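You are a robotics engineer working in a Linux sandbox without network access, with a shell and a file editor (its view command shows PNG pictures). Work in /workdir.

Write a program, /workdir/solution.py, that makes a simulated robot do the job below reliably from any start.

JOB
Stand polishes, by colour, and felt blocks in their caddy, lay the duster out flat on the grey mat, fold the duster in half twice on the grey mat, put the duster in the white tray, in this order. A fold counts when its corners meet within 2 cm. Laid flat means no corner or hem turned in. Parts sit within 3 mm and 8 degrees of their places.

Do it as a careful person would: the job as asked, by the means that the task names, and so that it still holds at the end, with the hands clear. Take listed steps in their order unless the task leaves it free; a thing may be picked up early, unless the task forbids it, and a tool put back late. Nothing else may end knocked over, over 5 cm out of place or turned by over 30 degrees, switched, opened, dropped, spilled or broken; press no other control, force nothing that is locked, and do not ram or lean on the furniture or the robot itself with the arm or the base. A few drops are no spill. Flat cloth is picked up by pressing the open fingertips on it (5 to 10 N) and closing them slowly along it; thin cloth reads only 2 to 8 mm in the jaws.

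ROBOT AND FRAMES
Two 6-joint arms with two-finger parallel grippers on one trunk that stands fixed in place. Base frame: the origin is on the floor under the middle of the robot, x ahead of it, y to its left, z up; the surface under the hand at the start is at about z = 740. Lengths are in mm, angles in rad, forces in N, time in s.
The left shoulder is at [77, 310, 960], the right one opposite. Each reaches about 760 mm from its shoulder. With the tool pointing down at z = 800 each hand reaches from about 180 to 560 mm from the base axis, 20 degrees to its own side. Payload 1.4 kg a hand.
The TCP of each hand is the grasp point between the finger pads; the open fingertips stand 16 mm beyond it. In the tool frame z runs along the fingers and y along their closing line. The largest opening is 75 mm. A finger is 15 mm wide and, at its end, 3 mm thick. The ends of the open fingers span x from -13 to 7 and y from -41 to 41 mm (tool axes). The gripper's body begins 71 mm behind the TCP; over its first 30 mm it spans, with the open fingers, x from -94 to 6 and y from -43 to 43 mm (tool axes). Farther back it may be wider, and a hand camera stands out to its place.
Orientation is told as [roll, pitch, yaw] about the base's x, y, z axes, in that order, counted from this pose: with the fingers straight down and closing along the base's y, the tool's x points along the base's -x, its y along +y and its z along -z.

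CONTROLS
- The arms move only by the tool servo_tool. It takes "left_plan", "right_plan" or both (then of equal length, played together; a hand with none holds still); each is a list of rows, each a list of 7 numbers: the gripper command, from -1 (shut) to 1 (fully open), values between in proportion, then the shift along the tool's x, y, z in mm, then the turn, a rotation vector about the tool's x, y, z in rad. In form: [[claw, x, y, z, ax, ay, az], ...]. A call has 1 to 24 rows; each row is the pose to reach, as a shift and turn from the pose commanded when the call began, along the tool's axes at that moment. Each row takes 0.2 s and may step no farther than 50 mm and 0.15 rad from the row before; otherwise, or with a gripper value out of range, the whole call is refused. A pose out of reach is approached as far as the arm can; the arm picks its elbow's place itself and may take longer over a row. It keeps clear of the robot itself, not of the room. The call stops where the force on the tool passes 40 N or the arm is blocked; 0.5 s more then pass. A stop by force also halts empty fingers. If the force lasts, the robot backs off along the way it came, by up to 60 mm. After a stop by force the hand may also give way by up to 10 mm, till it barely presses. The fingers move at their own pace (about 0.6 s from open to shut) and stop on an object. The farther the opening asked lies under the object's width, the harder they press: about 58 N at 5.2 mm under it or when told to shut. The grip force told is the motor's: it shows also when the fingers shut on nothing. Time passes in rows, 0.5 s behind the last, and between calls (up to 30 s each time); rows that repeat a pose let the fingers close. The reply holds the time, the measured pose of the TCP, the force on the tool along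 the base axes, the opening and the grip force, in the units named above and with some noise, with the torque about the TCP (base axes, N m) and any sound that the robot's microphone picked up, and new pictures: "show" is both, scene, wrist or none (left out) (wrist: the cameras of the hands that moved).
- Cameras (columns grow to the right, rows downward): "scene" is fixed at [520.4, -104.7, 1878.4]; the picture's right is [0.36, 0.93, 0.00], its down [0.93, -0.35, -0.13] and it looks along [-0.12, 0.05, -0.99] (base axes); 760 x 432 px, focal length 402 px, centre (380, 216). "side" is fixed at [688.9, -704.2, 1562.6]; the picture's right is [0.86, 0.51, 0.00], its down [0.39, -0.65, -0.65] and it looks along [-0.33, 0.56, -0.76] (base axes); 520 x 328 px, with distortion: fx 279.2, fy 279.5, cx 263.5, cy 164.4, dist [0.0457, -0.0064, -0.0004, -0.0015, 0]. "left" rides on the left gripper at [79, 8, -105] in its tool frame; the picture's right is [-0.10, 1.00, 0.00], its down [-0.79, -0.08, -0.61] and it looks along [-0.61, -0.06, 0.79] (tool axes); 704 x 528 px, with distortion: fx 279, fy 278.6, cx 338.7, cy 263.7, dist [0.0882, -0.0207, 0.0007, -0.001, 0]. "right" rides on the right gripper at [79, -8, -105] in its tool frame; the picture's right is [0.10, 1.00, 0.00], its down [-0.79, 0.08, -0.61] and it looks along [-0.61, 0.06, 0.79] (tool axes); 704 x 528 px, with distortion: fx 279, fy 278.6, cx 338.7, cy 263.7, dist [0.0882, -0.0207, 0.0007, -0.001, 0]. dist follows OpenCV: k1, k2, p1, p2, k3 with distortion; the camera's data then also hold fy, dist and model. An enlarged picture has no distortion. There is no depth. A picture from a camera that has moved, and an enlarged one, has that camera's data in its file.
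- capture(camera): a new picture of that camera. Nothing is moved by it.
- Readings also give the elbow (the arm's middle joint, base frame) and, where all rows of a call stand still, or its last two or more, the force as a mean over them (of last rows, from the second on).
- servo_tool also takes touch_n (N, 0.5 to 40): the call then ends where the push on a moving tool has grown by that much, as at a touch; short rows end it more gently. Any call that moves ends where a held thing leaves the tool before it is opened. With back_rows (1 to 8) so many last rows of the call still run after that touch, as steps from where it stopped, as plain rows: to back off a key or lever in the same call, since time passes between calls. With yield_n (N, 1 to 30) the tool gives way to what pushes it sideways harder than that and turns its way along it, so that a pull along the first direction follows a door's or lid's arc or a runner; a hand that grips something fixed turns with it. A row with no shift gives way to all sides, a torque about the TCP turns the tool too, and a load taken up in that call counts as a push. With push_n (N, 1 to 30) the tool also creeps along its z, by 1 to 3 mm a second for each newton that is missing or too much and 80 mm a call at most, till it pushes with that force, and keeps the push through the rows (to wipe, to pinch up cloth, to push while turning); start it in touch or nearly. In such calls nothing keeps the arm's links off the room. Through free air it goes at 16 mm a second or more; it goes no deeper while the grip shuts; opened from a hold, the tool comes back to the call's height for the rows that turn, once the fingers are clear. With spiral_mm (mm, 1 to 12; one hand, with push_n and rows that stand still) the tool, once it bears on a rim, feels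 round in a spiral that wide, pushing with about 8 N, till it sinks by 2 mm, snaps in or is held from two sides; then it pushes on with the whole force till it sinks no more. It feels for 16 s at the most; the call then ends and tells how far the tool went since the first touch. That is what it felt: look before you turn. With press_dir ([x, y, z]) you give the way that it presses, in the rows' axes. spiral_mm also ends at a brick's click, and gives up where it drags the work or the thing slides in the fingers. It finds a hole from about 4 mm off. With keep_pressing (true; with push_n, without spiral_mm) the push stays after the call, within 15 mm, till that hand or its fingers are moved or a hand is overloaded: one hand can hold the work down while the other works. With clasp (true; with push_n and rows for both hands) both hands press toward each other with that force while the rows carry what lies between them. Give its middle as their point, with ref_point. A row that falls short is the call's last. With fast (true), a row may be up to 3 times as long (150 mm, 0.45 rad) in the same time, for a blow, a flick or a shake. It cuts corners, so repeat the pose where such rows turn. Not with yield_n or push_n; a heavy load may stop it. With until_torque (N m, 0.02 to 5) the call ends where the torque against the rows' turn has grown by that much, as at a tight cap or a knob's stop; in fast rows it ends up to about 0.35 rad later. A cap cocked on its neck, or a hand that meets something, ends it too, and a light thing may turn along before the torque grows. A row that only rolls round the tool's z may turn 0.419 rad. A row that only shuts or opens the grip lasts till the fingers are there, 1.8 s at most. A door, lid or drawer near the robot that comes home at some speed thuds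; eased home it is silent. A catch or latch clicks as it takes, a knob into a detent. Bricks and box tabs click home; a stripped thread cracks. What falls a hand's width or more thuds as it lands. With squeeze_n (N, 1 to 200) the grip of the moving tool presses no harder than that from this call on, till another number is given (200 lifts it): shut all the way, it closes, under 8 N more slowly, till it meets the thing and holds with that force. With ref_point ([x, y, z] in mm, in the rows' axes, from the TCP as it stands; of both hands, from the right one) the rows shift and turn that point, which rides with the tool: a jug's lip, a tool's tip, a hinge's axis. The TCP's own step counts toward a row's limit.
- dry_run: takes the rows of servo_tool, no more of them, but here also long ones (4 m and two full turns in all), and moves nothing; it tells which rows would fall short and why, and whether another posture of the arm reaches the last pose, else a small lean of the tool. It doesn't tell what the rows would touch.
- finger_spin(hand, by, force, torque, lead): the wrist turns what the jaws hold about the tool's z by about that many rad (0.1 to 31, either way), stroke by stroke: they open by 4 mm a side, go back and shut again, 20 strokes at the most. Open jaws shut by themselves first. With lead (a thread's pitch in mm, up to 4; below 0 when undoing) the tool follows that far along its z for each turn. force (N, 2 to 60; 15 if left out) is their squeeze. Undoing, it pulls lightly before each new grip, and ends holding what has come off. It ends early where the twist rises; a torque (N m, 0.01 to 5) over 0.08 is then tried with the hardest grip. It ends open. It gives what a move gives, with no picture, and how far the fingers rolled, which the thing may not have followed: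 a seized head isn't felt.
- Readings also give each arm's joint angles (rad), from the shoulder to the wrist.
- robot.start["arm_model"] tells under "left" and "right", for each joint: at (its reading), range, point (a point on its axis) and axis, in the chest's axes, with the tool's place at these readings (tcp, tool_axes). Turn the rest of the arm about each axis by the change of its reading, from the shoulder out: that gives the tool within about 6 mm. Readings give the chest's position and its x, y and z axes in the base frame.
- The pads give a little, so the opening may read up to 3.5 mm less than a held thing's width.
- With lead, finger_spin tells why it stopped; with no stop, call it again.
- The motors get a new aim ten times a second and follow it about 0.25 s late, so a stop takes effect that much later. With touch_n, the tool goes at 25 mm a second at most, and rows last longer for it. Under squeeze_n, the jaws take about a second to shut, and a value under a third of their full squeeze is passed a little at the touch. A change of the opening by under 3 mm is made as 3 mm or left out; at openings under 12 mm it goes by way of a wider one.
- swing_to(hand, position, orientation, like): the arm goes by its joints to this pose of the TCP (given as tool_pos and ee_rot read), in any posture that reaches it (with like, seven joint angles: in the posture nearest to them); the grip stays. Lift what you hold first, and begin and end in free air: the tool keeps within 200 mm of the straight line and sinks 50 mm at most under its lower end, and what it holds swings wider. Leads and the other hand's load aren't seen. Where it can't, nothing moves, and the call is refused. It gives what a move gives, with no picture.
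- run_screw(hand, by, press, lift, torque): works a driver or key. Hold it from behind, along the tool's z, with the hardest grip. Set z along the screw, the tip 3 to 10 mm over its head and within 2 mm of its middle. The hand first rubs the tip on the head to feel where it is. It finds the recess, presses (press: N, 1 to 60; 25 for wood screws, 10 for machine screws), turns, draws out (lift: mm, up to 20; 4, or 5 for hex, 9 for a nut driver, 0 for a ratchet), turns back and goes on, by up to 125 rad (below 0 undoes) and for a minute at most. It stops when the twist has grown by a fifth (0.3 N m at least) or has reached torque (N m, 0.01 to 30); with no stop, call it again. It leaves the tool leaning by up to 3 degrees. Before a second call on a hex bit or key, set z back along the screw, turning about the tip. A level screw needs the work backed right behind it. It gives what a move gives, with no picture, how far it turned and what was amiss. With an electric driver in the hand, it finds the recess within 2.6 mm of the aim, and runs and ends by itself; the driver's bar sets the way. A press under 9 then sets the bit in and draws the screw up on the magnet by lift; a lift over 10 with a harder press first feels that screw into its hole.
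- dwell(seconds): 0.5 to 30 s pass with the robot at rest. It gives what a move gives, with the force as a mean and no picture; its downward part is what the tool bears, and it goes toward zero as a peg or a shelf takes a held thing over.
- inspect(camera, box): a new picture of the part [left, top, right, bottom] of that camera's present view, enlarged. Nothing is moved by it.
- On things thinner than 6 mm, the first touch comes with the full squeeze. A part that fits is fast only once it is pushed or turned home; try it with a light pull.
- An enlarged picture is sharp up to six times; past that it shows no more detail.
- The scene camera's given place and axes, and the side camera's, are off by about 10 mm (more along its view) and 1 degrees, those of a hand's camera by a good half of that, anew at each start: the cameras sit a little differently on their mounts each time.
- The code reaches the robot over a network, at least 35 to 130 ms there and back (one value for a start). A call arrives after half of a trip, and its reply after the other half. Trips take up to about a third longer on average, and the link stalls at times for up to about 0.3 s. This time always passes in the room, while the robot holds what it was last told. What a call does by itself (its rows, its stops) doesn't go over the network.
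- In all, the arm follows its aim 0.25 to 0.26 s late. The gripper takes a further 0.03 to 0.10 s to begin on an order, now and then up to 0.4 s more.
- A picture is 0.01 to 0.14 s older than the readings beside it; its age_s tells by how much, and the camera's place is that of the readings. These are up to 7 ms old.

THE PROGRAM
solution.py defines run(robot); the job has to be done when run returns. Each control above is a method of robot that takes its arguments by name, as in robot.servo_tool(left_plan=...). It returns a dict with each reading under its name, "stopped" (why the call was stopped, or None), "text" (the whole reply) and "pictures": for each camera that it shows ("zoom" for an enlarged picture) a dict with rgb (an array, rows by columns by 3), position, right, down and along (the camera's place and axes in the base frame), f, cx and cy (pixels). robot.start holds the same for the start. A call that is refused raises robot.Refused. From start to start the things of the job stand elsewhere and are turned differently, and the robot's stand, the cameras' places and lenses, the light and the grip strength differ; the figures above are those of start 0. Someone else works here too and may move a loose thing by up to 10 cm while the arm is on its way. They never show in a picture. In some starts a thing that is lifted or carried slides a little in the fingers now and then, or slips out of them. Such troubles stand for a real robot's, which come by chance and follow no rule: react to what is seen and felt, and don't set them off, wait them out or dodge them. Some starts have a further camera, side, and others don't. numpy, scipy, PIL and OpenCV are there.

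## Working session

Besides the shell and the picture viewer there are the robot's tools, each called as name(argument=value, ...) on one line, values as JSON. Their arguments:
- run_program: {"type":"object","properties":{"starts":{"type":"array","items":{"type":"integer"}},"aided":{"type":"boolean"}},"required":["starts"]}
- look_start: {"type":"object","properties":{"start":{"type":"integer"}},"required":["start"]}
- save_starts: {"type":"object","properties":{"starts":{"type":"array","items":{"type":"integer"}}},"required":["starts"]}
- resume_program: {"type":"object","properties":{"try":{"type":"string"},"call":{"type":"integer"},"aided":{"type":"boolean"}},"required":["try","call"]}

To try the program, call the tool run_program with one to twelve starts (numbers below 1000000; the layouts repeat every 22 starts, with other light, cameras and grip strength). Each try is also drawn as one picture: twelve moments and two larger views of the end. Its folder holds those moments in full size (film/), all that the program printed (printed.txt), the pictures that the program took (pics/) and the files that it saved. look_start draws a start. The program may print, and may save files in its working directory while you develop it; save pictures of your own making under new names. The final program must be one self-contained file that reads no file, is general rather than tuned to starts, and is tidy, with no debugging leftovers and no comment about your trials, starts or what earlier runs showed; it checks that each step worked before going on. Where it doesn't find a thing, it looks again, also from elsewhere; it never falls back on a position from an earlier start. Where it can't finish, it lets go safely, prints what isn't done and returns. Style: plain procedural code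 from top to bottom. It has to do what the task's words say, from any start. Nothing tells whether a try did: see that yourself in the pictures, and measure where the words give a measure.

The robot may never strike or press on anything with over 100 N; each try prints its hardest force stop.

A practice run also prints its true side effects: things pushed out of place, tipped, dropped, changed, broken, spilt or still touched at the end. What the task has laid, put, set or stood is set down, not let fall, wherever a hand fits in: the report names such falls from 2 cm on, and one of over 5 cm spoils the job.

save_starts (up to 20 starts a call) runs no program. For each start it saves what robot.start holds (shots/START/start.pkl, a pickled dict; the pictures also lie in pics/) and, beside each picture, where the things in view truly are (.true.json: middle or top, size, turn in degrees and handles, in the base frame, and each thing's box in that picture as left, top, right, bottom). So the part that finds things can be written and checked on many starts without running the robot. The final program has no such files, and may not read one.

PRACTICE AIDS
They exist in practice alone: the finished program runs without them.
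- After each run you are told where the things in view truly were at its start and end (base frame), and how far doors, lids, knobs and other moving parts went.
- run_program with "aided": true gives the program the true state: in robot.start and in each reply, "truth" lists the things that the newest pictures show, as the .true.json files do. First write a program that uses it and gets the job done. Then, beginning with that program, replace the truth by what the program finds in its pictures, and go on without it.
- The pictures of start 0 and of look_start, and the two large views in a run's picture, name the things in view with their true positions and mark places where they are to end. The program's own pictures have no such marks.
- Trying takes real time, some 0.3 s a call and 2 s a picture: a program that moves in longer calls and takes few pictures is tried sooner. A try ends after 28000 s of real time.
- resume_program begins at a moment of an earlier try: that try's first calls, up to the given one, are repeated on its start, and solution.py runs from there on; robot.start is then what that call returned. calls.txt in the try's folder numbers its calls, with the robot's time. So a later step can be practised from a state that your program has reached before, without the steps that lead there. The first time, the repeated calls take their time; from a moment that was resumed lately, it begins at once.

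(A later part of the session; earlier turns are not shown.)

```bash
cd /workdir/dev; wc -l src/*.py e7.py e8.py e9.py; cat src/00_head.py src/10_geometry.py src/20_arm.py src/30_motion.py
```

```text
    41 src/00_head.py
    81 src/10_geometry.py
   129 src/20_arm.py
   118 src/30_motion.py
    67 src/33_clearance.py
    22 src/35_touch.py
   146 src/40_camera.py
   153 src/50_calibration.py
   178 src/58_parts_models.py
   170 src/60_parts_survey.py
   153 src/62_parts_planning.py
   192 src/64_parts_handling.py
   126 src/70_duster_vision.py
   102 src/75_duster_handling.py
   133 src/77_laying_out.py
    86 src/80_folding.py
    92 src/85_tray.py
    52 e7.py
   136 e8.py
   137 e9.py
  2314 total
"""Stand the polishes and felt blocks in their caddy, lay the duster out on the
mat, fold it twice and put it in the tray.

All places are kept in a frame tied to the grey mat. The scene camera and both
arms are first calibrated against the mat's edges and grid; every later step is
aimed from fresh pictures and checked in pictures afterwards.
"""
import itertools
import re

import cv2
import numpy as np
from scipy.ndimage import gaussian_filter, map_coordinates, minimum_filter1d
from scipy.optimize import least_squares
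from scipy.signal import fftconvolve
from scipy.spatial.transform import Rotation

HANDS = ("left", "right")
SIDE = {"left": 1, "right": -1}
BENCH_Z = 740.0
MAT_Z = 742.0
MAT_HALF = 190.0
GRID_PITCH = 40.0
FULL_OPENING = 75.0
TIP_REACH = 16.0
UP = np.array([0.0, 0.0, 1.0])
SMALL_STEP = np.array([12.0, 12.0, 12.0, 0.05, 0.05, 0.05])

STATE = {}
ARMS = {}


class Unfinished(Exception):
    """A step of the job could not be done."""


# Outlines of the hand in its tool frame, with a margin; a finger's y counts from its pad.
FINGER_HULL = [(x, y, z) for z, xs, ys in ((19, (-8, 8), (-3, 6)), (-72, (-42, 12), (-3, 32))) for x in xs for y in ys]
PALM_HULL = list(itertools.product((-60, 10), (-62, 62), (-66, -100)))


# ---------------------------------------------------------------- geometry

def unit(v):
    return np.asarray(v, float) / np.linalg.norm(v)


def rot(vector):
    return cv2.Rodrigues(np.asarray(vector, float))[0]


def rot_vector(matrix):
    return Rotation.from_matrix(matrix).as_rotvec()


def pose(matrix=np.eye(3), place=(0, 0, 0)):
    out = np.eye(4)
    out[:3, :3], out[:3, 3] = matrix, place
    return out


def inverse(frame):
    return pose(frame[:3, :3].T, -frame[:3, :3].T @ frame[:3, 3])


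def apply(frame, points):
    return np.asarray(points, float) @ frame[:3, :3].T + frame[:3, 3]


def shifted(frame, shift):
    return pose(frame[:3, :3], frame[:3, 3] + shift)


def nudged(frame, step):
    """The frame shifted by step[:3] and turned about its origin by step[3:]."""
    return pose(rot(step[3:]) @ frame[:3, :3], frame[:3, 3] + step[:3])


def gap(start, end):
    """The step that nudges one frame into another."""
    return np.r_[end[:3, 3] - start[:3, 3], rot_vector(end[:3, :3] @ start[:3, :3].T)]


def blend(start, end, share):
    return nudged(start, gap(start, end) * share)


def wrapped(angle, period=2 * np.pi):
    return (angle + period / 2) % period - period / 2


def heading(v):
    return np.arctan2(v[1], v[0])


def direction(angle):
    return np.array([np.cos(angle), np.sin(angle)])


def at(xy, z):
    return np.array([xy[0], xy[1], z], float)


def flat_pose(xy, z, yaw):
    return pose(rot(UP * yaw), at(xy, z))


def tool_pose(place, yaw=0.0, tilt=0.0, roll=0.0):
    """Fingers down, closing across the heading yaw, their tips swung ahead by tilt."""
    turn = rot(UP * yaw) @ rot([0, -tilt, 0]) @ rot([roll, 0, 0])
    return pose(turn @ np.diag([-1.0, 1.0, -1.0]), place)


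def yaw_of(tool):
    return heading(tool[:3, 1]) - np.pi / 2


def squared_up(matrix):
    u, _, v = np.linalg.svd(matrix)
    return u @ v


# ---------------------------------------------------------------- arm model

JOINTS = [0, 1, 3, 4, 5, 6]
# Where the last two joints cross, in the tool frame.
WRIST = np.array([-44.0, 0.0, -166.0])
# Expected size of each error of an arm: joint zeros, sag under the arm's own
# weight, place and lean of its foot, and place and turn of the tool on it.
ERROR_SCALE = np.r_[[0.04] * 6, 0.001, 0.004, 0.006, [20.0] * 3, [0.012] * 3, [3.0] * 3, [0.012] * 3]


def set_up_arm(hand):
    start = STATE["reply"]
    model = start["arm_model"][hand]
    chest = pose(squared_up(np.array(start["chest axes"]).T), start["chest position"])
    arm = ARMS[hand] = {
        "zero": np.array(model["at"])[JOINTS],
        "range": np.array(model["range"])[JOINTS],
        "points": apply(chest, np.array(model["point"])[JOINTS]),
        "axes": np.array([chest[:3, :3] @ unit(model["axis"][j]) for j in JOINTS]),
        "tool": chest @ pose(squared_up(np.array(model["tool_axes"]).T), model["tcp"]),
        "errors": np.zeros(len(ERROR_SCALE)),
        "sightings": [],
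        "opening": FULL_OPENING,
    }
    arm["command"] = read_pose(hand)
    arm["told_mount"] = inverse(arm["command"]) @ camera_pose(start["pictures"][hand])
    arm["mount"] = arm["told_mount"]


def chain(hand, q):
    """Tool pose, joint points and joint axes of the ideal arm."""
    arm = ARMS[hand]
    turn, shift = np.eye(3), np.zeros(3)
    points, axes = np.empty((6, 3)), np.empty((6, 3))
    for j, angle in enumerate(q - arm["zero"]):
        points[j], axes[j] = turn @ arm["points"][j] + shift, turn @ arm["axes"][j]
        turn = turn @ rot(arm["axes"][j] * angle)
        shift = points[j] - turn @ arm["points"][j]
    return pose(turn, shift) @ arm["tool"], points, axes


def weight_torques(hand, q):
    """Rough torques (N m) of the arm's own weight on its three pitch joints."""
    tool, points, axes = chain(hand, q)
    middles = np.array([points[1:3].mean(0), points[2:4].mean(0), apply(tool, [-45, 0, -135])])
    moments = [np.cross(middles[j - 1:] - points[j], -UP * 0.00981) @ axes[j] for j in (1, 2, 3)]
    return np.array([m @ np.array([1.4, 1.0, 1.5])[j:] for j, m in enumerate(moments)])


def true_pose(hand, q, errors=None, torques=None):
    """Where the tool really is when the joints read q."""
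    e = ARMS[hand]["errors"] if errors is None else errors
    torques = weight_torques(hand, q) if torques is None else torques
    tool = chain(hand, q + e[:6] + np.r_[0, e[6:9] * torques, 0, 0])[0]
    foot = pose(place=ARMS[hand]["points"][0])
    return nudged(foot, e[9:15]) @ inverse(foot) @ tool @ pose(rot(e[18:21]), e[15:18])


def ideal_joints(hand, goal, q):
    """Joint angles of the ideal arm for a pose, and whether they reach it."""
    low, high = ARMS[hand]["range"].T
    last = np.inf
    for _ in range(30):
        tool, points, axes = chain(hand, q)
        miss = gap(tool, goal) * [1, 1, 1, 200, 200, 200]
        size = np.linalg.norm(miss)
        if size < 0.05 or abs(last - size) < 0.002 * size:
            break
        last = size
        jacobian = np.vstack([np.cross(axes, tool[:3, 3] - points).T, 200 * axes.T])
        step = np.linalg.solve(jacobian.T @ jacobian + 16 * np.eye(6), jacobian.T @ miss)
        q = np.clip(q + step * min(1, 0.5 / np.abs(step).max()), low, high)
    return q, size < 0.3


def first_guess(hand, goal):
    arm = ARMS[hand]
    bearing = heading(apply(goal, WRIST) - arm["points"][0])
    home = heading(arm["points"][3] - arm["points"][0])
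    swivel = arm["zero"][0] + (bearing - home) * arm["axes"][0, 2]
    twist = np.clip(wrapped(yaw_of(goal) - bearing) * arm["axes"][5, 2], -1.9, 1.9)
    return np.array([swivel, 0.7, 1.6, 0.7, np.pi / 2, twist])


def joints_for(hand, goal, q=None):
    """Joint readings that truly put the tool at goal, and whether it is in reach."""
    q, reached = ideal_joints(hand, goal, first_guess(hand, goal) if q is None else q)
    for _ in range(3):
        aim = chain(hand, q)[0] @ inverse(true_pose(hand, q)) @ goal
        q, reached = ideal_joints(hand, aim, q)
    return q, reached


def joint_margin(hand, q):
    """Distance (rad) to the nearest joint stop or to the stretched elbow."""
    low, high = ARMS[hand]["range"].T
    return min((q - low).min(), (high - q).min(), q[2] - 0.42)


def in_reach(hand, tool, margin=0.04):
    wrist = apply(tool, WRIST) - ARMS[hand]["points"][0]
    radial = at(unit(wrist[:2]), 0)
    last_link = unit(radial * (tool[:3, 2] @ radial) + UP * tool[2, 2])
    if np.linalg.norm(wrist - 74 * last_link - 20 * radial - 41 * UP) > 540:
        return False
    q, reached = joints_for(hand, tool)
    return reached and joint_margin(hand, q) > margin


def read_joints(hand):
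    reply = STATE["reply"]
    q = np.array(reply[hand + "_joint angles"])[JOINTS]
    tool = chain(hand, q)[0]
    place = 0.3 * tool[:3, 3] + 0.7 * np.array(reply[hand + "_tool_pos"])
    return ideal_joints(hand, pose(tool[:3, :3], place), q)[0]


def read_pose(hand):
    return chain(hand, read_joints(hand))[0]


def where(hand):
    return true_pose(hand, read_joints(hand))


def width(hand):
    return STATE["reply"][hand + "_gripper_width"]


# ---------------------------------------------------------------- motion

def play(aims, openings=None, **options):
    """Send rows of reading-frame poses, 24 to a call; tell why they stopped, if so.

    A stop only because a held thing shifted or left is passed over: what the
    fingers hold is judged from their opening and from pictures.
    """
    count, first = len(next(iter(aims.values()))), 0
    while first < count:
        if not within_a_row(aims, first):
            follow({hand: [frames[first]] for hand, frames in aims.items()}, 20)
            if not within_a_row(aims, first):
                return "the arm does not get there"
        plans, last = {}, min(first + 24, count) - 1
        for hand, frames in aims.items():
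            arm = ARMS[hand]
            jaws = openings[hand] if openings else [arm["opening"]] * count
            steps = [inverse(arm["command"]) @ frame for frame in frames[first:last + 1]]
            plans[hand + "_plan"] = [
                [float(np.clip(2 * jaw / FULL_OPENING - 1, -1, 1)), *step[:3, 3].round(3).tolist(),
                 *rot_vector(step[:3, :3]).round(5).tolist()] for jaw, step in zip(jaws[first:], steps)]
        reply = STATE["reply"] = STATE["robot"].servo_tool(**plans, **options)
        stop = reply["stopped"]
        row = re.search(r"row (\d+)", stop or "")
        last = min(last, first + int(row.group(1)) - 1) if row else last
        for hand, frames in aims.items():
            fell_short = re.search(hand + r" hand out of reach.*row %d\b" % (last - first + 1), reply["text"])
            lag = np.linalg.norm(gap(read_pose(hand), frames[last]) * [1, 1, 1, 120, 120, 120])
            astray = lag > 60 and frames[last][2, 3] > BENCH_Z
            ARMS[hand]["command"] = read_pose(hand) if stop or fell_short or astray else frames[last]
            if openings:
                ARMS[hand]["opening"] = openings[hand][last]
        if stop and "left the tool" not in stop:
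            return stop
        first = last + 1
    return None


def within_a_row(aims, row):
    return all(rows_between(ARMS[hand]["command"], frames[row], 47) <= 1 for hand, frames in aims.items())


def rows_between(start, end, speed):
    step = gap(start, end)
    return max(np.linalg.norm(step[:3]) / speed, np.linalg.norm(step[3:]) / (0.045 + speed * 0.002))


def follow(paths, speed=30.0, **options):
    """Run through reading-frame poses at about speed mm a row, easing in and out."""
    paths = {hand: [ARMS[hand]["command"], *frames] for hand, frames in paths.items()}
    legs = np.max([[rows_between(a, b, speed) for a, b in zip(frames, frames[1:])]
                   for frames in paths.values()], axis=0) + 1e-6
    marks = np.r_[0, np.cumsum(legs)]
    rows = int(np.ceil(marks[-1] + 1.4))
    pace = np.minimum(1, np.minimum(np.arange(rows) + 1, rows - np.arange(rows)) / 2.5)
    places = np.interp(np.cumsum(pace) / pace.sum() * marks[-1], marks, np.arange(len(marks)))
    spots = [(min(int(p), len(legs) - 1), p - min(int(p), len(legs) - 1)) for p in places]
    return play({hand: [blend(frames[i], frames[i + 1], share) for i, share in spots]
                 for hand, frames in paths.items()}, **options)


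def reading_for(hand, goal):
    """The pose to command so that the tool truly comes to goal."""
    q = joints_for(hand, goal)[0]
    return chain(hand, q)[0] @ inverse(true_pose(hand, q)) @ goal


def move(paths, speed=30.0, **options):
    """Move one hand or both in straight lines through true poses."""
    return follow({hand: [reading_for(hand, goal) for goal in goals]
                   for hand, goals in paths.items()}, speed, **options)


def travel(goals, speed=40.0):
    """Move through free air by the joints, never lower than the lower end."""
    paths = {}
    for hand, goal in goals.items():
        start, end = read_joints(hand), joints_for(hand, goal)[0]
        frames = [chain(hand, start + (end - start) * share)[0] for share in np.linspace(0, 1, 9)]
        floor = min(frames[0][2, 3], frames[-1][2, 3])
        paths[hand] = [shifted(frame, UP * max(0, floor - frame[2, 3])) for frame in frames[1:]]
    return follow(paths, speed)


def settle(aims, within=0.8, tries=5):
    """Work against the joints' friction until the readings meet the aims."""
    for _ in range(tries):
        misses = {hand: gap(read_pose(hand), aim) for hand, aim in aims.items()}
        misses = {hand: miss for hand, miss in misses.items()
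                  if np.linalg.norm(miss * [1, 1, 0.6, 60, 60, 60]) > within}
        if not misses or play({hand: [nudged(ARMS[hand]["command"], np.clip(miss, -SMALL_STEP, SMALL_STEP))]
                               for hand, miss in misses.items()}):
            return


def set_jaws(openings, rows=1, **options):
    """Bring the fingers to these openings over so many rows, the tools at rest."""
    ramps = {hand: [*np.linspace(ARMS[hand]["opening"], opening, rows + 1)[1:], opening]
             for hand, opening in openings.items()}
    return play({hand: [ARMS[hand]["command"]] * (rows + 1) for hand in openings}, ramps, **options)


def park(*hands):
    """Fold arms back beside the robot's plate, out of the scene camera's way."""
    rises = {hand: where(hand) for hand in hands if where(hand)[2, 3] < 925}
    if rises:
        travel({hand: raised(hand, tool, 935) for hand, tool in rises.items()})
    travel({hand: true_pose(hand, np.array([-SIDE[hand] * 1.2, -0.3, 2.0, 1.3, np.pi / 2, 0])) for hand in hands})


def raised(hand, tool, height):
    """The pose straight above, drawn toward or away from the shoulder as far as reach demands."""
    inward = at(unit(ARMS[hand]["points"][0, :2] - tool[:2, 3]), 0)
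    goals = [shifted(tool, UP * (height - tool[2, 3]) + inward * back) for back in sorted(range(195, -91, -15), key=abs)]
    return next((goal for goal in goals if in_reach(hand, goal, 0.03)), goals[0])
```

```bash
cd /workdir/dev; cat src/33_clearance.py src/35_touch.py src/40_camera.py
```

```text
# ---------------------------------------------------------------- clearance

def block(place, yaw, half, top, radius=0.0, bottom=BENCH_Z):
    """An upright obstacle: a rectangle, grown by a radius."""
    return np.array([place[0], place[1], yaw, half[0], half[1], radius, bottom, top], float)


def hand_spheres(hand, opening):
    """The hand as balls (x, y, z, radius) in its tool frame."""
    finger = [(x, r - 0.5, z, r) for z, r, xs in ((13, 3, (-6, 0, 5)), (3, 4.5, (-13, -5, 3)), (-8, 6, (-21, -10, 1)),
                                                 (-22, 9, (-34, -18, -2)), (-42, 13, (-58, -32, -5)),
                                                 (-58, 15, (-83, -45, -6))) for x in xs]
    balls = [(x, side * (opening / 2 + y), z, r) for x, y, z, r in finger for side in (1, -1)]
    balls += [(x, y, -80, 17) for x in (-80, -45, -10) for y in (-30, 0, 30)]
    balls += [(-45, 0, -115, 34), (-45, 0, -175, 42), (5, 0, -122, 14), (40, 0, -122, 14),
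              (86, 8 * SIDE[hand], -118, 24)]
    return np.array(balls, float)


def room(balls, tool, obstacles):
    """The least gap between balls that ride on a tool and some obstacles."""
    centres = apply(tool, balls[:, :3])
    x, y, yaw, half_x, half_y, radius, bottom, top = np.array(obstacles).T[:, :, None]
    local = (centres[:, 0] - x + 1j * (centres[:, 1] - y)) * np.exp(-1j * yaw)
    aside = box_distance(np.abs(local.real) - half_x, np.abs(local.imag) - half_y) - radius
    above = np.maximum(bottom - centres[:, 2], centres[:, 2] - top)
    return (box_distance(aside, above) - balls[:, 3]).min()


def box_distance(a, b):
    """Signed distance from a box, given how far a point lies beyond two of its faces."""
    return np.hypot(np.maximum(a, 0), np.maximum(b, 0)) + np.minimum(np.maximum(a, b), 0)


def bench_block():
    return block((0, 0), 0, (2000, 2000), BENCH_Z, bottom=0)


def fixtures():
    """The robot's own trunk and shoulders, and the walls beyond the bench's left and far edges."""
    middle = STATE["mat"][:2, 3]
    return [block((0, 0), 0, (175, 420), 895), block((0, 0), 0, (125, 370), 1050),
            block(middle + [0, 750], 0, (900, 100), 2000), block(middle + [460, 0], 0, (100, 900), 2000)]


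def workable(hand, tools, opening):
    """Whether a hand reaches all these poses and stays clear of what stands about."""
    obstacles = fixtures() + STATE.get("standing", [])
    return all(room(hand_spheres(hand, opening), tool, obstacles) > 10 and in_reach(hand, tool) for tool in tools)


def arm_spheres(hand, tool, opening):
    """A hand and its forearm as balls (x, y, z, radius) in the room."""
    balls, points = hand_spheres(hand, opening), chain(hand, joints_for(hand, tool)[0])[1]
    forearm = [[*points[3] + (points[2] - points[3]) * share, 48] for share in np.linspace(0, 1, 8)]
    return np.vstack([np.c_[apply(tool, balls[:, :3]), balls[:, 3]], forearm])


def gap_between_arms(tools, opening):
    a, b = (arm_spheres(hand, tools[hand], opening) for hand in HANDS)
    return (np.linalg.norm(a[:, None, :3] - b[None, :, :3], axis=2) - a[:, None, 3] - b[None, :, 3]).min()


def bearing_to(hand, place):
    return heading(np.asarray(place)[:2] - ARMS[hand]["points"][0, :2])


JOINT_STIFFNESS = np.array([75.0, 75.0, 80.0, 10.0, 10.0, 10.0])


def tip_point(tilt):
    """The lowest point of the fingertips, in the tool frame."""
    return np.array([7 * np.clip(tilt / 0.1, -1, 1), 0, TIP_REACH])


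def tip_pose(place, yaw, tilt):
    """The tool pose that puts the lowest point of the fingertips at a place."""
    tool = tool_pose([0, 0, 0], yaw, tilt)
    return shifted(tool, place - apply(tool, tip_point(tilt)))


def pressing(hand, goal, force, rub=(0, 0)):
    """The pose to command so that the soft arm at goal presses down with a force, and sideways by a share of it."""
    q = joints_for(hand, goal)[0]
    tool, points, axes = chain(hand, q)
    torques = np.cross(axes, apply(tool, [0, 0, TIP_REACH]) - points) @ (at(rub, -1) * force / 1000)
    return chain(hand, q + torques / JOINT_STIFFNESS)[0]


# ---------------------------------------------------------------- pictures

def camera_pose(picture):
    axes = np.array([picture["right"], picture["down"], picture["along"]]).T
    return pose(squared_up(axes), picture["position"])


def project(view, points, camera=None):
    """Pixels of points in a view."""
    camera = view["pose"] if camera is None else camera
    local = (np.asarray(points, float) - camera[:3, 3]) @ camera[:3, :3]
    depth = np.maximum(local[..., 2], 1e-3)
    x, y = local[..., 0] / depth, local[..., 1] / depth
    if view.get("dist") is not None:
        k1, k2, p1, p2, k3 = view["dist"]
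        r = np.minimum(x * x + y * y, 3.0)
        gain = 1 + r * (k1 + r * (k2 + r * k3))
        x, y = (x * gain + 2 * p1 * x * y + p2 * (r + 2 * x * x),
                y * gain + p1 * (r + 2 * y * y) + 2 * p2 * x * y)
    pixels = np.stack([view["cx"] + view["f"] * x, view["cy"] + view.get("fy", view["f"]) * y], -1)
    return np.clip(pixels, -1e4, 1e4)


def inside(view, pixels, margin=3):
    rows, columns = view["rgb"].shape[:2]
    return ((pixels >= margin) & (pixels < [columns - 1 - margin, rows - 1 - margin])).all(-1)


def sample(image, pixels):
    return map_coordinates(image, [pixels[..., 1], pixels[..., 0]], order=1, mode="nearest")


def log_colours(view, blur=0.7):
    return np.log(gaussian_filter(view["rgb"].astype(np.float32), (blur, blur, 0)) + 4)


def greenness(logs):
    return logs[..., 1] - 0.3 * logs[..., 0] - 0.7 * logs[..., 2]


def plan_grid(low, high, z, step):
    """Points of a level rectangle; rows run along x, columns along y."""
    x, y = np.meshgrid(np.arange(low[0], high[0], step), np.arange(low[1], high[1], step), indexing="ij")
    return np.stack([x, y, np.full_like(x, z, dtype=float)], -1)


def from_above(view, image, points):
    """A view's image redrawn on a grid of points, and where the view holds them."""
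    pixels = project(view, points).astype(np.float32)
    plan = cv2.remap(image, pixels[..., 0], pixels[..., 1], cv2.INTER_LINEAR, borderMode=cv2.BORDER_REPLICATE)
    return plan, inside(view, pixels, 1)


def scene_view(low=None, high=None, top=MAT_Z):
    """A picture from the scene camera, enlarged to a rectangle of the bench if one is given."""
    if low is None:
        picture = STATE["robot"].capture(camera="scene")["pictures"]["scene"]
    else:
        whole = STATE["scene"]
        pixels = project(whole, list(itertools.product((low[0], high[0]), (low[1], high[1]), (BENCH_Z, top))))
        size = np.array(whole["rgb"].shape[1::-1])
        first = np.clip(np.floor(pixels.min(0)), 0, size - 24)
        last = np.clip(np.ceil(pixels.max(0)), first + 24, size)
        picture = STATE["robot"].inspect(camera="scene", box=[int(v) for v in (*first, *last)])["pictures"]["zoom"]
    return dict(picture, pose=STATE["scene"]["pose"])


def hand_view(hand):
    """A picture from a hand's camera, with the camera's calibrated pose."""
    picture = STATE["robot"].capture(camera=hand)["pictures"][hand]
    q = read_joints(hand)
    return dict(picture, pose=true_pose(hand, q) @ ARMS[hand]["mount"], joints=q, hand=hand)


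def clear_of_gripper(view, pixels):
    """Which pixels of a view lie in the picture and off the hand's own outline."""
    free = inside(view, pixels, 5)
    if "hand" in view:
        half = width(view["hand"]) / 2
        mask = np.zeros(view["rgb"].shape[:2], np.uint8)
        fingers = [[(x, s * (half + y), z) for x, y, z in FINGER_HULL] for s in (1, -1)]
        for hull in [*fingers, PALM_HULL]:
            outline = project(view, hull, ARMS[view["hand"]]["mount"])
            cv2.fillConvexPoly(mask, cv2.convexHull(np.round(outline).astype(np.int32)), 1)
        mask[int(project(view, PALM_HULL, ARMS[view["hand"]]["mount"])[:, 1].max()):] = 1
        free[free] = mask[pixels[free][:, 1].astype(int), pixels[free][:, 0].astype(int)] == 0
    return free


def find_edges(view, image, points, along, toward, reach, ridge=False):
    """Seek, across each piece of a projected line, the strongest rise (or ridge).

    A rise counts in the direction toward. Returns the points that could be
    sought, the pixels found, the normals in the picture and the strengths.
    """
    pixels = project(view, points)
    keep = clear_of_gripper(view, pixels)
    points, pixels = points[keep], pixels[keep]
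    tangent = project(view, points + along[keep]) - pixels
    tangent /= np.linalg.norm(tangent, axis=1, keepdims=True) + 1e-9
    normal = np.c_[-tangent[:, 1], tangent[:, 0]]
    normal *= np.sign((normal * (project(view, points + toward[keep]) - pixels)).sum(1))[:, None]
    offsets = np.arange(-reach - 2.5, reach + 2.6, 0.5)
    line = pixels[:, None] + offsets[None, :, None] * normal[:, None]
    profile = np.mean([sample(image, line + k * tangent[:, None]) for k in (-2.5, -1.2, 0, 1.2, 2.5)], axis=0)
    if ridge:
        before, after = profile[:, :-10], profile[:, 10:]
        response = profile[:, 5:-5] - 0.5 * np.maximum(before, after) - 0.25 * (before + after)
    else:
        response = profile[:, 8:-2] - profile[:, 2:-8]
    best = response[:, 1:-1].argmax(1) + 1
    a, b, c = (response[np.arange(len(best)), best + k] for k in (-1, 0, 1))
    offset = offsets[5:-5][best] + 0.25 * np.clip((a - c) / np.minimum(a - 2 * b + c, -1e-9), -1, 1)
    return points, pixels + offset[:, None] * normal, normal, b


def robust_fit(residuals, start, prior, scale):
    """Gauss-Newton fit of a step vector; prior is its expected size about zero."""
    step = np.array(start, float)
    for _ in range(4):
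        miss = residuals(step)
        nudges = np.diag(prior * 1e-3)
        jacobian = np.stack([(residuals(step + n) - miss) / n.sum() for n in nudges], 1)
        weights = 1 / (scale * (1 + (miss / scale) ** 2)) ** 2
        hessian = jacobian.T @ (jacobian * weights[:, None]) + np.diag(prior ** -2.0)
        step -= np.linalg.solve(hessian, jacobian.T @ (weights * miss) + step / prior ** 2)
    return step, residuals(step), hessian


def fit_camera(view, seek, stages, prior):
    """Refit a view's pose to lines of known place; gives the misses and the fit's firmness."""
    start, step = view["pose"], np.zeros(6)
    for reach, scale in stages:
        points, found, normals = seek(reach)
        step, miss, hessian = robust_fit(
            lambda s: ((project(view, points, nudged(start, s)) - found) * normals).sum(1), step, prior, scale)
        view["pose"] = nudged(start, step)
    return miss, hessian


def strong(findings):
    """Join results of find_edges, each with its least strength."""
    kept = [[part[found[3] > least] for part in found[:3]] for found, least in findings]
    return [np.concatenate(parts) for parts in zip(*kept)]
```

```bash
cd /workdir/dev; cat src/70_duster_vision.py src/75_duster_handling.py src/77_laying_out.py
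```

```text
# ---------------------------------------------------------------- seeing the duster

CLOTH_Z = 743.0
DUSTER_SIZE = 300.0
SQUARE = np.array([[-1, -1], [1, -1], [1, 1], [-1, 1]]) * DUSTER_SIZE / 2


def yellowness(logs):
    """High on the duster; low on bench, mat, tray and robot."""
    return np.minimum(logs[..., 1] - logs[..., 2], 4 * (logs[..., 0] - logs[..., 1]) + 1.2)


def cloth_outline(view, low, high, step=1.0, z=CLOTH_Z):
    """The outline of the largest yellow patch in a rectangle, or None."""
    points = plan_grid(low, high, z, step)
    plan, seen = from_above(view, yellowness(log_colours(view)), points)
    clear = plan[seen & (plan > 0.7)]
    if len(clear) * step ** 2 < 4000:
        return None
    mask = (seen & (plan > max(0.55, 0.5 * np.median(clear)))).astype(np.uint8)
    mask = cv2.morphologyEx(mask, cv2.MORPH_OPEN, np.ones((3, 3), np.uint8))
    contour = max(cv2.findContours(mask, cv2.RETR_EXTERNAL, cv2.CHAIN_APPROX_NONE)[0], key=cv2.contourArea)[:, 0]
    outline = points[contour[:, 1], contour[:, 0], :2]
    return outline if area_of(outline) > 0 else outline[::-1]


def area_of(outline):
    x, y = np.asarray(outline).T
    return (x @ np.roll(y, -1) - y @ np.roll(x, -1)) / 2


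def corner_indices(outline):
    """Where along an outline the corners of the largest quadrilateral inside it lie."""
    hull = np.sort(cv2.convexHull(outline.astype(np.float32), returnPoints=False).ravel())
    points = outline[hull]
    best = (0, None)
    for i, j in itertools.combinations(range(len(hull)), 2):
        chord, offsets = points[j] - points[i], points - points[i]
        heights = chord[0] * offsets[:, 1] - chord[1] * offsets[:, 0]
        if np.ptp(heights) > best[0]:
            best = (np.ptp(heights), [i, j, heights.argmin(), heights.argmax()])
    return np.sort(hull[best[1]])


def describe_cloth(outline):
    """Corners and sides of an outline, counter-clockwise from the near right corner."""
    marks = corner_indices(outline)
    marks = np.roll(marks, -outline[marks].sum(1).argmin())
    sides = [np.roll(outline, -a, axis=0)[:(b - a) % len(outline) + 1] for a, b in zip(marks, np.roll(marks, -1))]
    return {"outline": outline, "corners": outline[marks], "sides": sides, "area": area_of(outline),
            "middle": outline[marks].mean(0)}


def see_duster():
    """Find the duster on the bench with the scene camera and describe it from close up."""
    middle = STATE["mat"][:2, 3]
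    for _ in range(2):
        outline = cloth_outline(scene_view(), middle + [-270, -760], middle + [380, 400], 3.0)
        if outline is not None:
            low, high = outline.min(0) - 20, outline.max(0) + 20
            view = scene_view(low, high)
            outline = cloth_outline(view, low, high)
        if outline is not None:
            return dict(describe_cloth(outline), view=view)
        park(*HANDS)
    raise Unfinished("the duster is not to be seen")


def has_moved(cloth):
    """Whether the duster now shows where it did not lie before."""
    points = plan_grid(cloth["outline"].min(0) - 120, cloth["outline"].max(0) + 120, CLOTH_Z, 4.0)
    view = scene_view()
    plan, seen = from_above(view, yellowness(log_colours(view)), points)
    polygon = cloth["outline"][::3].astype(np.float32)
    return sum(-120 < cv2.pointPolygonTest(polygon, point.tolist(), True) < -7 for point in points[seen & (plan > 0.8)][:, :2]) > 60


def point_of(side, mark):
    """The point of a side that lies level with a mark, along the side."""
    return side[np.argsort(np.abs((side - mark) @ unit(side[-1] - side[0])))[:7]].mean(0)


def middle_of(side):
    """The middle of a side and the inward normal there."""
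    return point_of(side, (side[0] + side[-1]) / 2), left_of(unit(side[-1] - side[0]))


def left_of(v):
    return np.array([-v[1], v[0]])


def bulges(side):
    """How far the points of a side stand out from the straight line between its corners."""
    return (side[0] - side) @ left_of(unit(side[-1] - side[0]))


def turn_of(corners):
    """The turn of the square that best fits four corners."""
    return np.angle((corners - corners.mean(0)) @ [1, 1j] @ (SQUARE @ [1, -1j]))


def bluntness(cloth):
    """How far each corner falls short of the point where its two edges would meet."""
    shortfalls = []
    for k in range(4):
        lines = []
        for side in (cloth["sides"][k], cloth["sides"][k - 1][::-1]):
            reach = np.linalg.norm(side - side[0], axis=1)
            piece = side[(reach > 35) & (reach < 90)]
            if len(piece) < 5:
                return [DUSTER_SIZE] * 4
            lines.append((piece.mean(0), np.linalg.svd(piece - piece.mean(0), full_matrices=False)[2][0]))
        (a, along_a), (b, along_b) = lines
        meeting = a + along_a * np.linalg.lstsq(np.c_[along_a, -along_b], b - a, rcond=None)[0][0]
        shortfalls.append(np.linalg.norm(cloth["outline"] - meeting, axis=1).min())
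    return shortfalls


def lies_flat(cloth, slack=1):
    """Whether the outline is that of the whole duster, with no corner or hem turned in."""
    corners = cloth["corners"]
    lengths = np.linalg.norm(corners - np.roll(corners, 1, axis=0), axis=1)
    diagonals = np.linalg.norm(corners[:2] - corners[2:], axis=1)
    return (lengths.min() > DUSTER_SIZE - 7 * slack and diagonals.min() > DUSTER_SIZE * 2 ** 0.5 - 10 * slack
            and cloth["area"] > (0.985 - 0.02 * slack) * DUSTER_SIZE ** 2 and max(bluntness(cloth)) < 8
            and max(np.abs(bulges(side)).max() for side in cloth["sides"]) < 12 + 2 * slack)


# ---------------------------------------------------------------- handling cloth

TILTS = np.arange(0.4, 0.73, 0.04)
PINCH_FORCE = 7.0
STROKE_FORCE = 4.0
CLOTH_FRICTION = 0.65


def leaned(tool, about, toward, angle):
    """The tool swung about a place, so that its fingers point more toward a level direction."""
    pivot = pose(place=about)
    return nudged(pivot, np.r_[0, 0, 0, np.cross(-UP, at(toward, 0)) * angle]) @ inverse(pivot) @ tool


def nearest_workable(hand, spot, yaw, tilt, opening=0, toward=(1, 0), lean=None):
    """The workable pose with the fingertips at a spot whose tilt and lean are nearest to the wish; or None."""
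    leans = [0.0] if lean is None else np.arange(-0.6, 1.45, 0.1)
    changes = np.arange(-0.2, 0.41, 0.05 if lean is None else 0.1)
    for angle, change in sorted(itertools.product(leans, changes), key=lambda o: abs(o[0] - (lean or 0)) + 2 * abs(o[1])):
        tool = leaned(tip_pose(spot, yaw, tilt + change), spot, toward, angle)
        if workable(hand, [tool], opening):
            return tool
    return None


def whole(paths):
    """Whether every hand has a pose for every step."""
    return all(path is not None and all(tool is not None for tool in path) for path in paths.values())


def hover(tools, opening):
    """Bring hands over their places from their own sides, the fingers set."""
    set_jaws({hand: opening for hand in tools})
    apart = 25 * (len(tools) - 1)
    for height, aside in ((900, 2 * apart), (815, 0.6 * apart)):
        travel({hand: raised(hand, shifted(tool, [0, SIDE[hand] * aside, 0]), height) for hand, tool in tools.items()})


def press_down(tools, forces):
    """Set fingertips down on cloth from just above, and press."""
    move({hand: [shifted(tool, UP * 12)] for hand, tool in tools.items()}, 20)
    settle({hand: reading_for(hand, shifted(tool, UP * 12)) for hand, tool in tools.items()}, 1.5, 2)
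    follow({hand: [reading_for(hand, tool), pressing(hand, tool, force)]
            for (hand, tool), force in zip(tools.items(), itertools.cycle(forces))}, 8)


def has_cloth(hand):
    return width(hand) > 1.0


def pinch(cloth, tools, opening, forces=(PINCH_FORCE,)):
    """Pinch a ridge up between the fingers and lift it a little; if any hand gets none, all withdraw."""
    hover(tools, opening)
    if has_moved(cloth):
        withdraw(*tools)
        return False
    press_down(tools, forces)
    log_press(tools)
    set_jaws({hand: 0 for hand in tools}, int(opening / 4.5))
    if all(map(has_cloth, tools)):
        move({hand: [shifted(tool, UP * 15)] for hand, tool in tools.items()}, 10)
    log_pinch(tools)
    if all(map(has_cloth, tools)):
        return True
    follow({hand: [pressing(hand, tool, 4)] for hand, tool in tools.items()}, 8)
    let_go(*tools, opening=opening + 4)
    return False


def let_go(*hands, opening=30):
    """Open the fingers where they are, draw them up out of the cloth and take the arms away."""
    set_jaws({hand: opening for hand in hands}, int(opening / 7))
    withdraw(*hands)


def withdraw(*hands):
    tools = {hand: where(hand) for hand in hands}
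    apart = 50 * (len(hands) - 1)
    move({hand: [shifted(tool, UP * 35), raised(hand, shifted(tool, [0, SIDE[hand] * apart, 0]), tool[2, 3] + 100)]
          for hand, tool in tools.items()}, 15)
    park(*hands)


def sliding_path(hand, spots, swing, opening=0):
    """Poses that draw the fingertips through some spots, pointing away from the shoulder but for a swing."""
    return [nearest_workable(hand, at(spot, CLOTH_Z), bearing_to(hand, spot) - SIDE[hand] * swing, 0.5, opening)
            for spot in spots]


def stroke(paths, opening=0, force=STROKE_FORCE):
    """Slide cloth along under the pressed fingertips."""
    firsts = {hand: path[0] for hand, path in paths.items()}
    hover(firsts, opening)
    press_down(firsts, [force])
    tips = {hand: np.array([apply(tool, [0, 0, TIP_REACH])[:2] for tool in path]) for hand, path in paths.items()}
    follow({hand: [pressing(hand, tool, force, CLOTH_FRICTION * step / max(np.linalg.norm(step), 4))
                   for tool, step in zip(path, np.gradient(tips[hand], axis=0))] for hand, path in paths.items()}, 10)
    log_stroke(paths)
    move({hand: [path[-1]] for hand, path in paths.items()}, 8)
    withdraw(*paths)


# ---------------------------------------------------------------- laying the duster out

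SWINGS = (0, 0.3, -0.3, 0.6, -0.6, 0.9, 1.2)
DRAG_OPENING = 34.0


def on_mat(points, margin):
    return np.abs(apply(inverse(STATE["mat"]), np.c_[points, np.zeros(len(points))])[:, :2]).max() < MAT_HALF - margin


def spot_near(outline, corner, yaw, margin):
    """The place nearest to a corner where both open fingertips stand on the cloth and on the bench."""
    soles = [along * direction(yaw) + aside * DRAG_OPENING / 2 * direction(yaw + np.pi / 2)
             for along in (0, 10) for aside in (-1, 1)]
    polygon = np.maximum(outline[::3], [STATE["mat"][0, 3] - MAT_HALF - 18, -np.inf]).astype(np.float32)
    offsets = plan_grid((-120, -120), (120, 120), 0, 3)[..., :2].reshape(-1, 2)
    spots = (corner + offset for offset in offsets[np.argsort(np.linalg.norm(offsets, axis=1))])
    return next((spot for spot in spots
                 if all(cv2.pointPolygonTest(polygon, (spot + sole).tolist(), True) > margin for sole in soles)), corner)


def dragging_path(hand, start, end, yaws):
    """Workable poses along a straight line, all with one tilt; or None."""
    for tilt in TILTS:
        path = [tip_pose(at(start + (end - start) * part, CLOTH_Z), yaws[0] + (yaws[1] - yaws[0]) * part, tilt)
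                for part in np.linspace(0, 1, 5)]
        if workable(hand, path[::-1], DRAG_OPENING):
            return path
    return None


def drag(cloth, paths):
    """Pinch the duster, draw it along just clear of the bench and set it down."""
    if pinch(cloth, {hand: path[0] for hand, path in paths.items()}, DRAG_OPENING):
        move({hand: [*(shifted(tool, UP * 20) for tool in path), shifted(path[-1], UP * 4)]
              for hand, path in paths.items()}, 18)
        let_go(*paths, opening=DRAG_OPENING)


def lift_corners_onto_mat(cloth, margin):
    """Carry the two corners that face the mat over its edge, which would turn them under."""
    edge = STATE["mat"][1, 3] - MAT_HALF
    yaws = {hand: [-SIDE[hand] * turn for turn in (1.3, 0.8, 0.4)] for hand in HANDS}
    for beyond in (150, 110, 75, 50):
        paths = {}
        for hand, corner in zip(HANDS, cloth["corners"][[3, 2]]):
            starts = ((spot_near(cloth["outline"], corner, yaw, margin), yaw) for yaw in yaws[hand])
            tries = (dragging_path(hand, start, np.maximum(start, [0, edge + beyond]), (yaw, yaw)) for start, yaw in starts)
            paths[hand] = next((path for path in tries if path), None)
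        if whole(paths):
            return drag(cloth, paths)
    drag_by_edge(cloth)


def drag_by_edge(cloth):
    """Pinch the middle of the edge that leads the way to the mat's middle and draw the duster there."""
    middle = STATE["mat"][:2, 3]
    way = 1 if middle[1] > cloth["middle"][1] else -1
    edge, inward = middle_of(cloth["sides"][1 + way])
    start = edge + 22 * inward
    end = np.array([np.clip(start[0], middle[0] - 50, middle[0]), middle[1] + way * (DUSTER_SIZE / 2 - 22)])
    for share, swing, hand in itertools.product((1, 0.75, 0.5, 0.3), (0, 0.25, 0.5), HANDS):
        yaws = [-SIDE[hand] * (np.pi / 2 - swing) + wrapped(turn, np.pi) for turn in (heading(inward) + np.pi / 2, 0)]
        path = dragging_path(hand, start, start + (end - start) * share, yaws)
        if path:
            return drag(cloth, {hand: path})
    raise Unfinished("the duster lies out of reach")


def pull_corners(cloth):
    """Stroke a left and a right corner out to where they belong when the duster lies flat on the mat."""
    corners, middle = cloth["corners"], STATE["mat"][:2, 3] + [np.clip(440 - STATE["mat"][0, 3], -10, 10), 0]
    turn = np.clip(turn_of(corners), -0.04, 0.04)
    goals = middle + np.clip(corners.mean(0) - middle, -5, 5) + 1.02 * SQUARE @ rot(UP * turn)[:2, :2].T
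    outward = ((goals - corners) * SQUARE).sum(1) / np.linalg.norm(SQUARE[0])
    need = outward + 0.5 * np.linalg.norm(goals - corners, axis=1)
    paths = {}
    for hand, choices in (("right", (0, 1)), ("left", (3, 2))):
        for k, swing in itertools.product(sorted(choices, key=lambda k: -need[k]), SWINGS):
            inset = 24 * unit(unit(corners[k - 1] - corners[k]) + unit(corners[k - 3] - corners[k]))
            spots = np.linspace(corners[k] + inset, goals[k] - 24 * unit(SQUARE[k]), 3)
            if need[k] > -3 and hand not in paths and whole({hand: (path := sliding_path(hand, spots, swing))}):
                paths[hand] = path
    if paths:
        stroke(paths)


def free_corner(cloth):
    """Lift the duster near its worst corner till that hangs open, and lay it down trailing."""
    corners = cloth["corners"]
    k = np.argmin([np.linalg.norm(corners - corner, axis=1).sum() - blunt for corner, blunt in zip(corners, bluntness(cloth))])
    proper = corners[k - 1] + corners[k - 3] - corners[k - 2]
    inward = unit(corners[k - 2] - proper)
    depth = np.clip(2 * np.linalg.norm(cloth["outline"] - proper, axis=1).min() + 35, 80, 150)
    marks = [(0.6, 0.6), (0.7, 1.15), (1.1, 0.8), (1.5, 0.35), (1.7, 0.15)]
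    for hand in sorted(HANDS, key=lambda hand: -SIDE[hand] * proper[1]):
        for swing in SWINGS:
            spot = proper + inward * depth
            yaw = bearing_to(hand, spot) - SIDE[hand] * swing
            path = [nearest_workable(hand, at(spot, CLOTH_Z), yaw, 0.5, DRAG_OPENING)]
            path += [nearest_workable(hand, at(proper + inward * depth * far, MAT_Z + depth * high), yaw, 0.5, 0, inward, 0)
                     for far, high in marks]
            if whole({hand: path}):
                if pinch(cloth, {hand: path[0]}, DRAG_OPENING):
                    move({hand: path[1:]}, 14)
                    let_go(hand)
                return


def lay_out():
    """Bring the duster to lie flat and square on the mat; gives its description."""
    steps = []
    while len(steps) < 20:
        cloth = see_duster()
        log_cloth(cloth, steps)
        middle, stuck = STATE["mat"][:2, 3], steps[-3:] == ["pull"] * 3
        if lies_flat(cloth, 2 if stuck else 1) and on_mat(cloth["outline"], 4) and abs(turn_of(cloth["corners"])) < 0.12:
            return cloth
        if cloth["corners"][2:, 1].min() < middle[1] - MAT_HALF + 12 and steps.count("lift") < 3:
            lift_corners_onto_mat(cloth, 9 + 5 * steps.count("lift"))
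            steps.append("lift")
        elif abs(cloth["middle"][1] - middle[1]) > 90 and steps.count("drag") < 3:
            drag_by_edge(cloth)
            steps.append("drag")
        elif steps[-4:] == ["pull"] * 4 and not lies_flat(cloth, 2):
            free_corner(cloth)
            steps.append("free")
        else:
            pull_corners(cloth)
            steps.append("pull")
    raise Unfinished("the duster will not lie flat")
```

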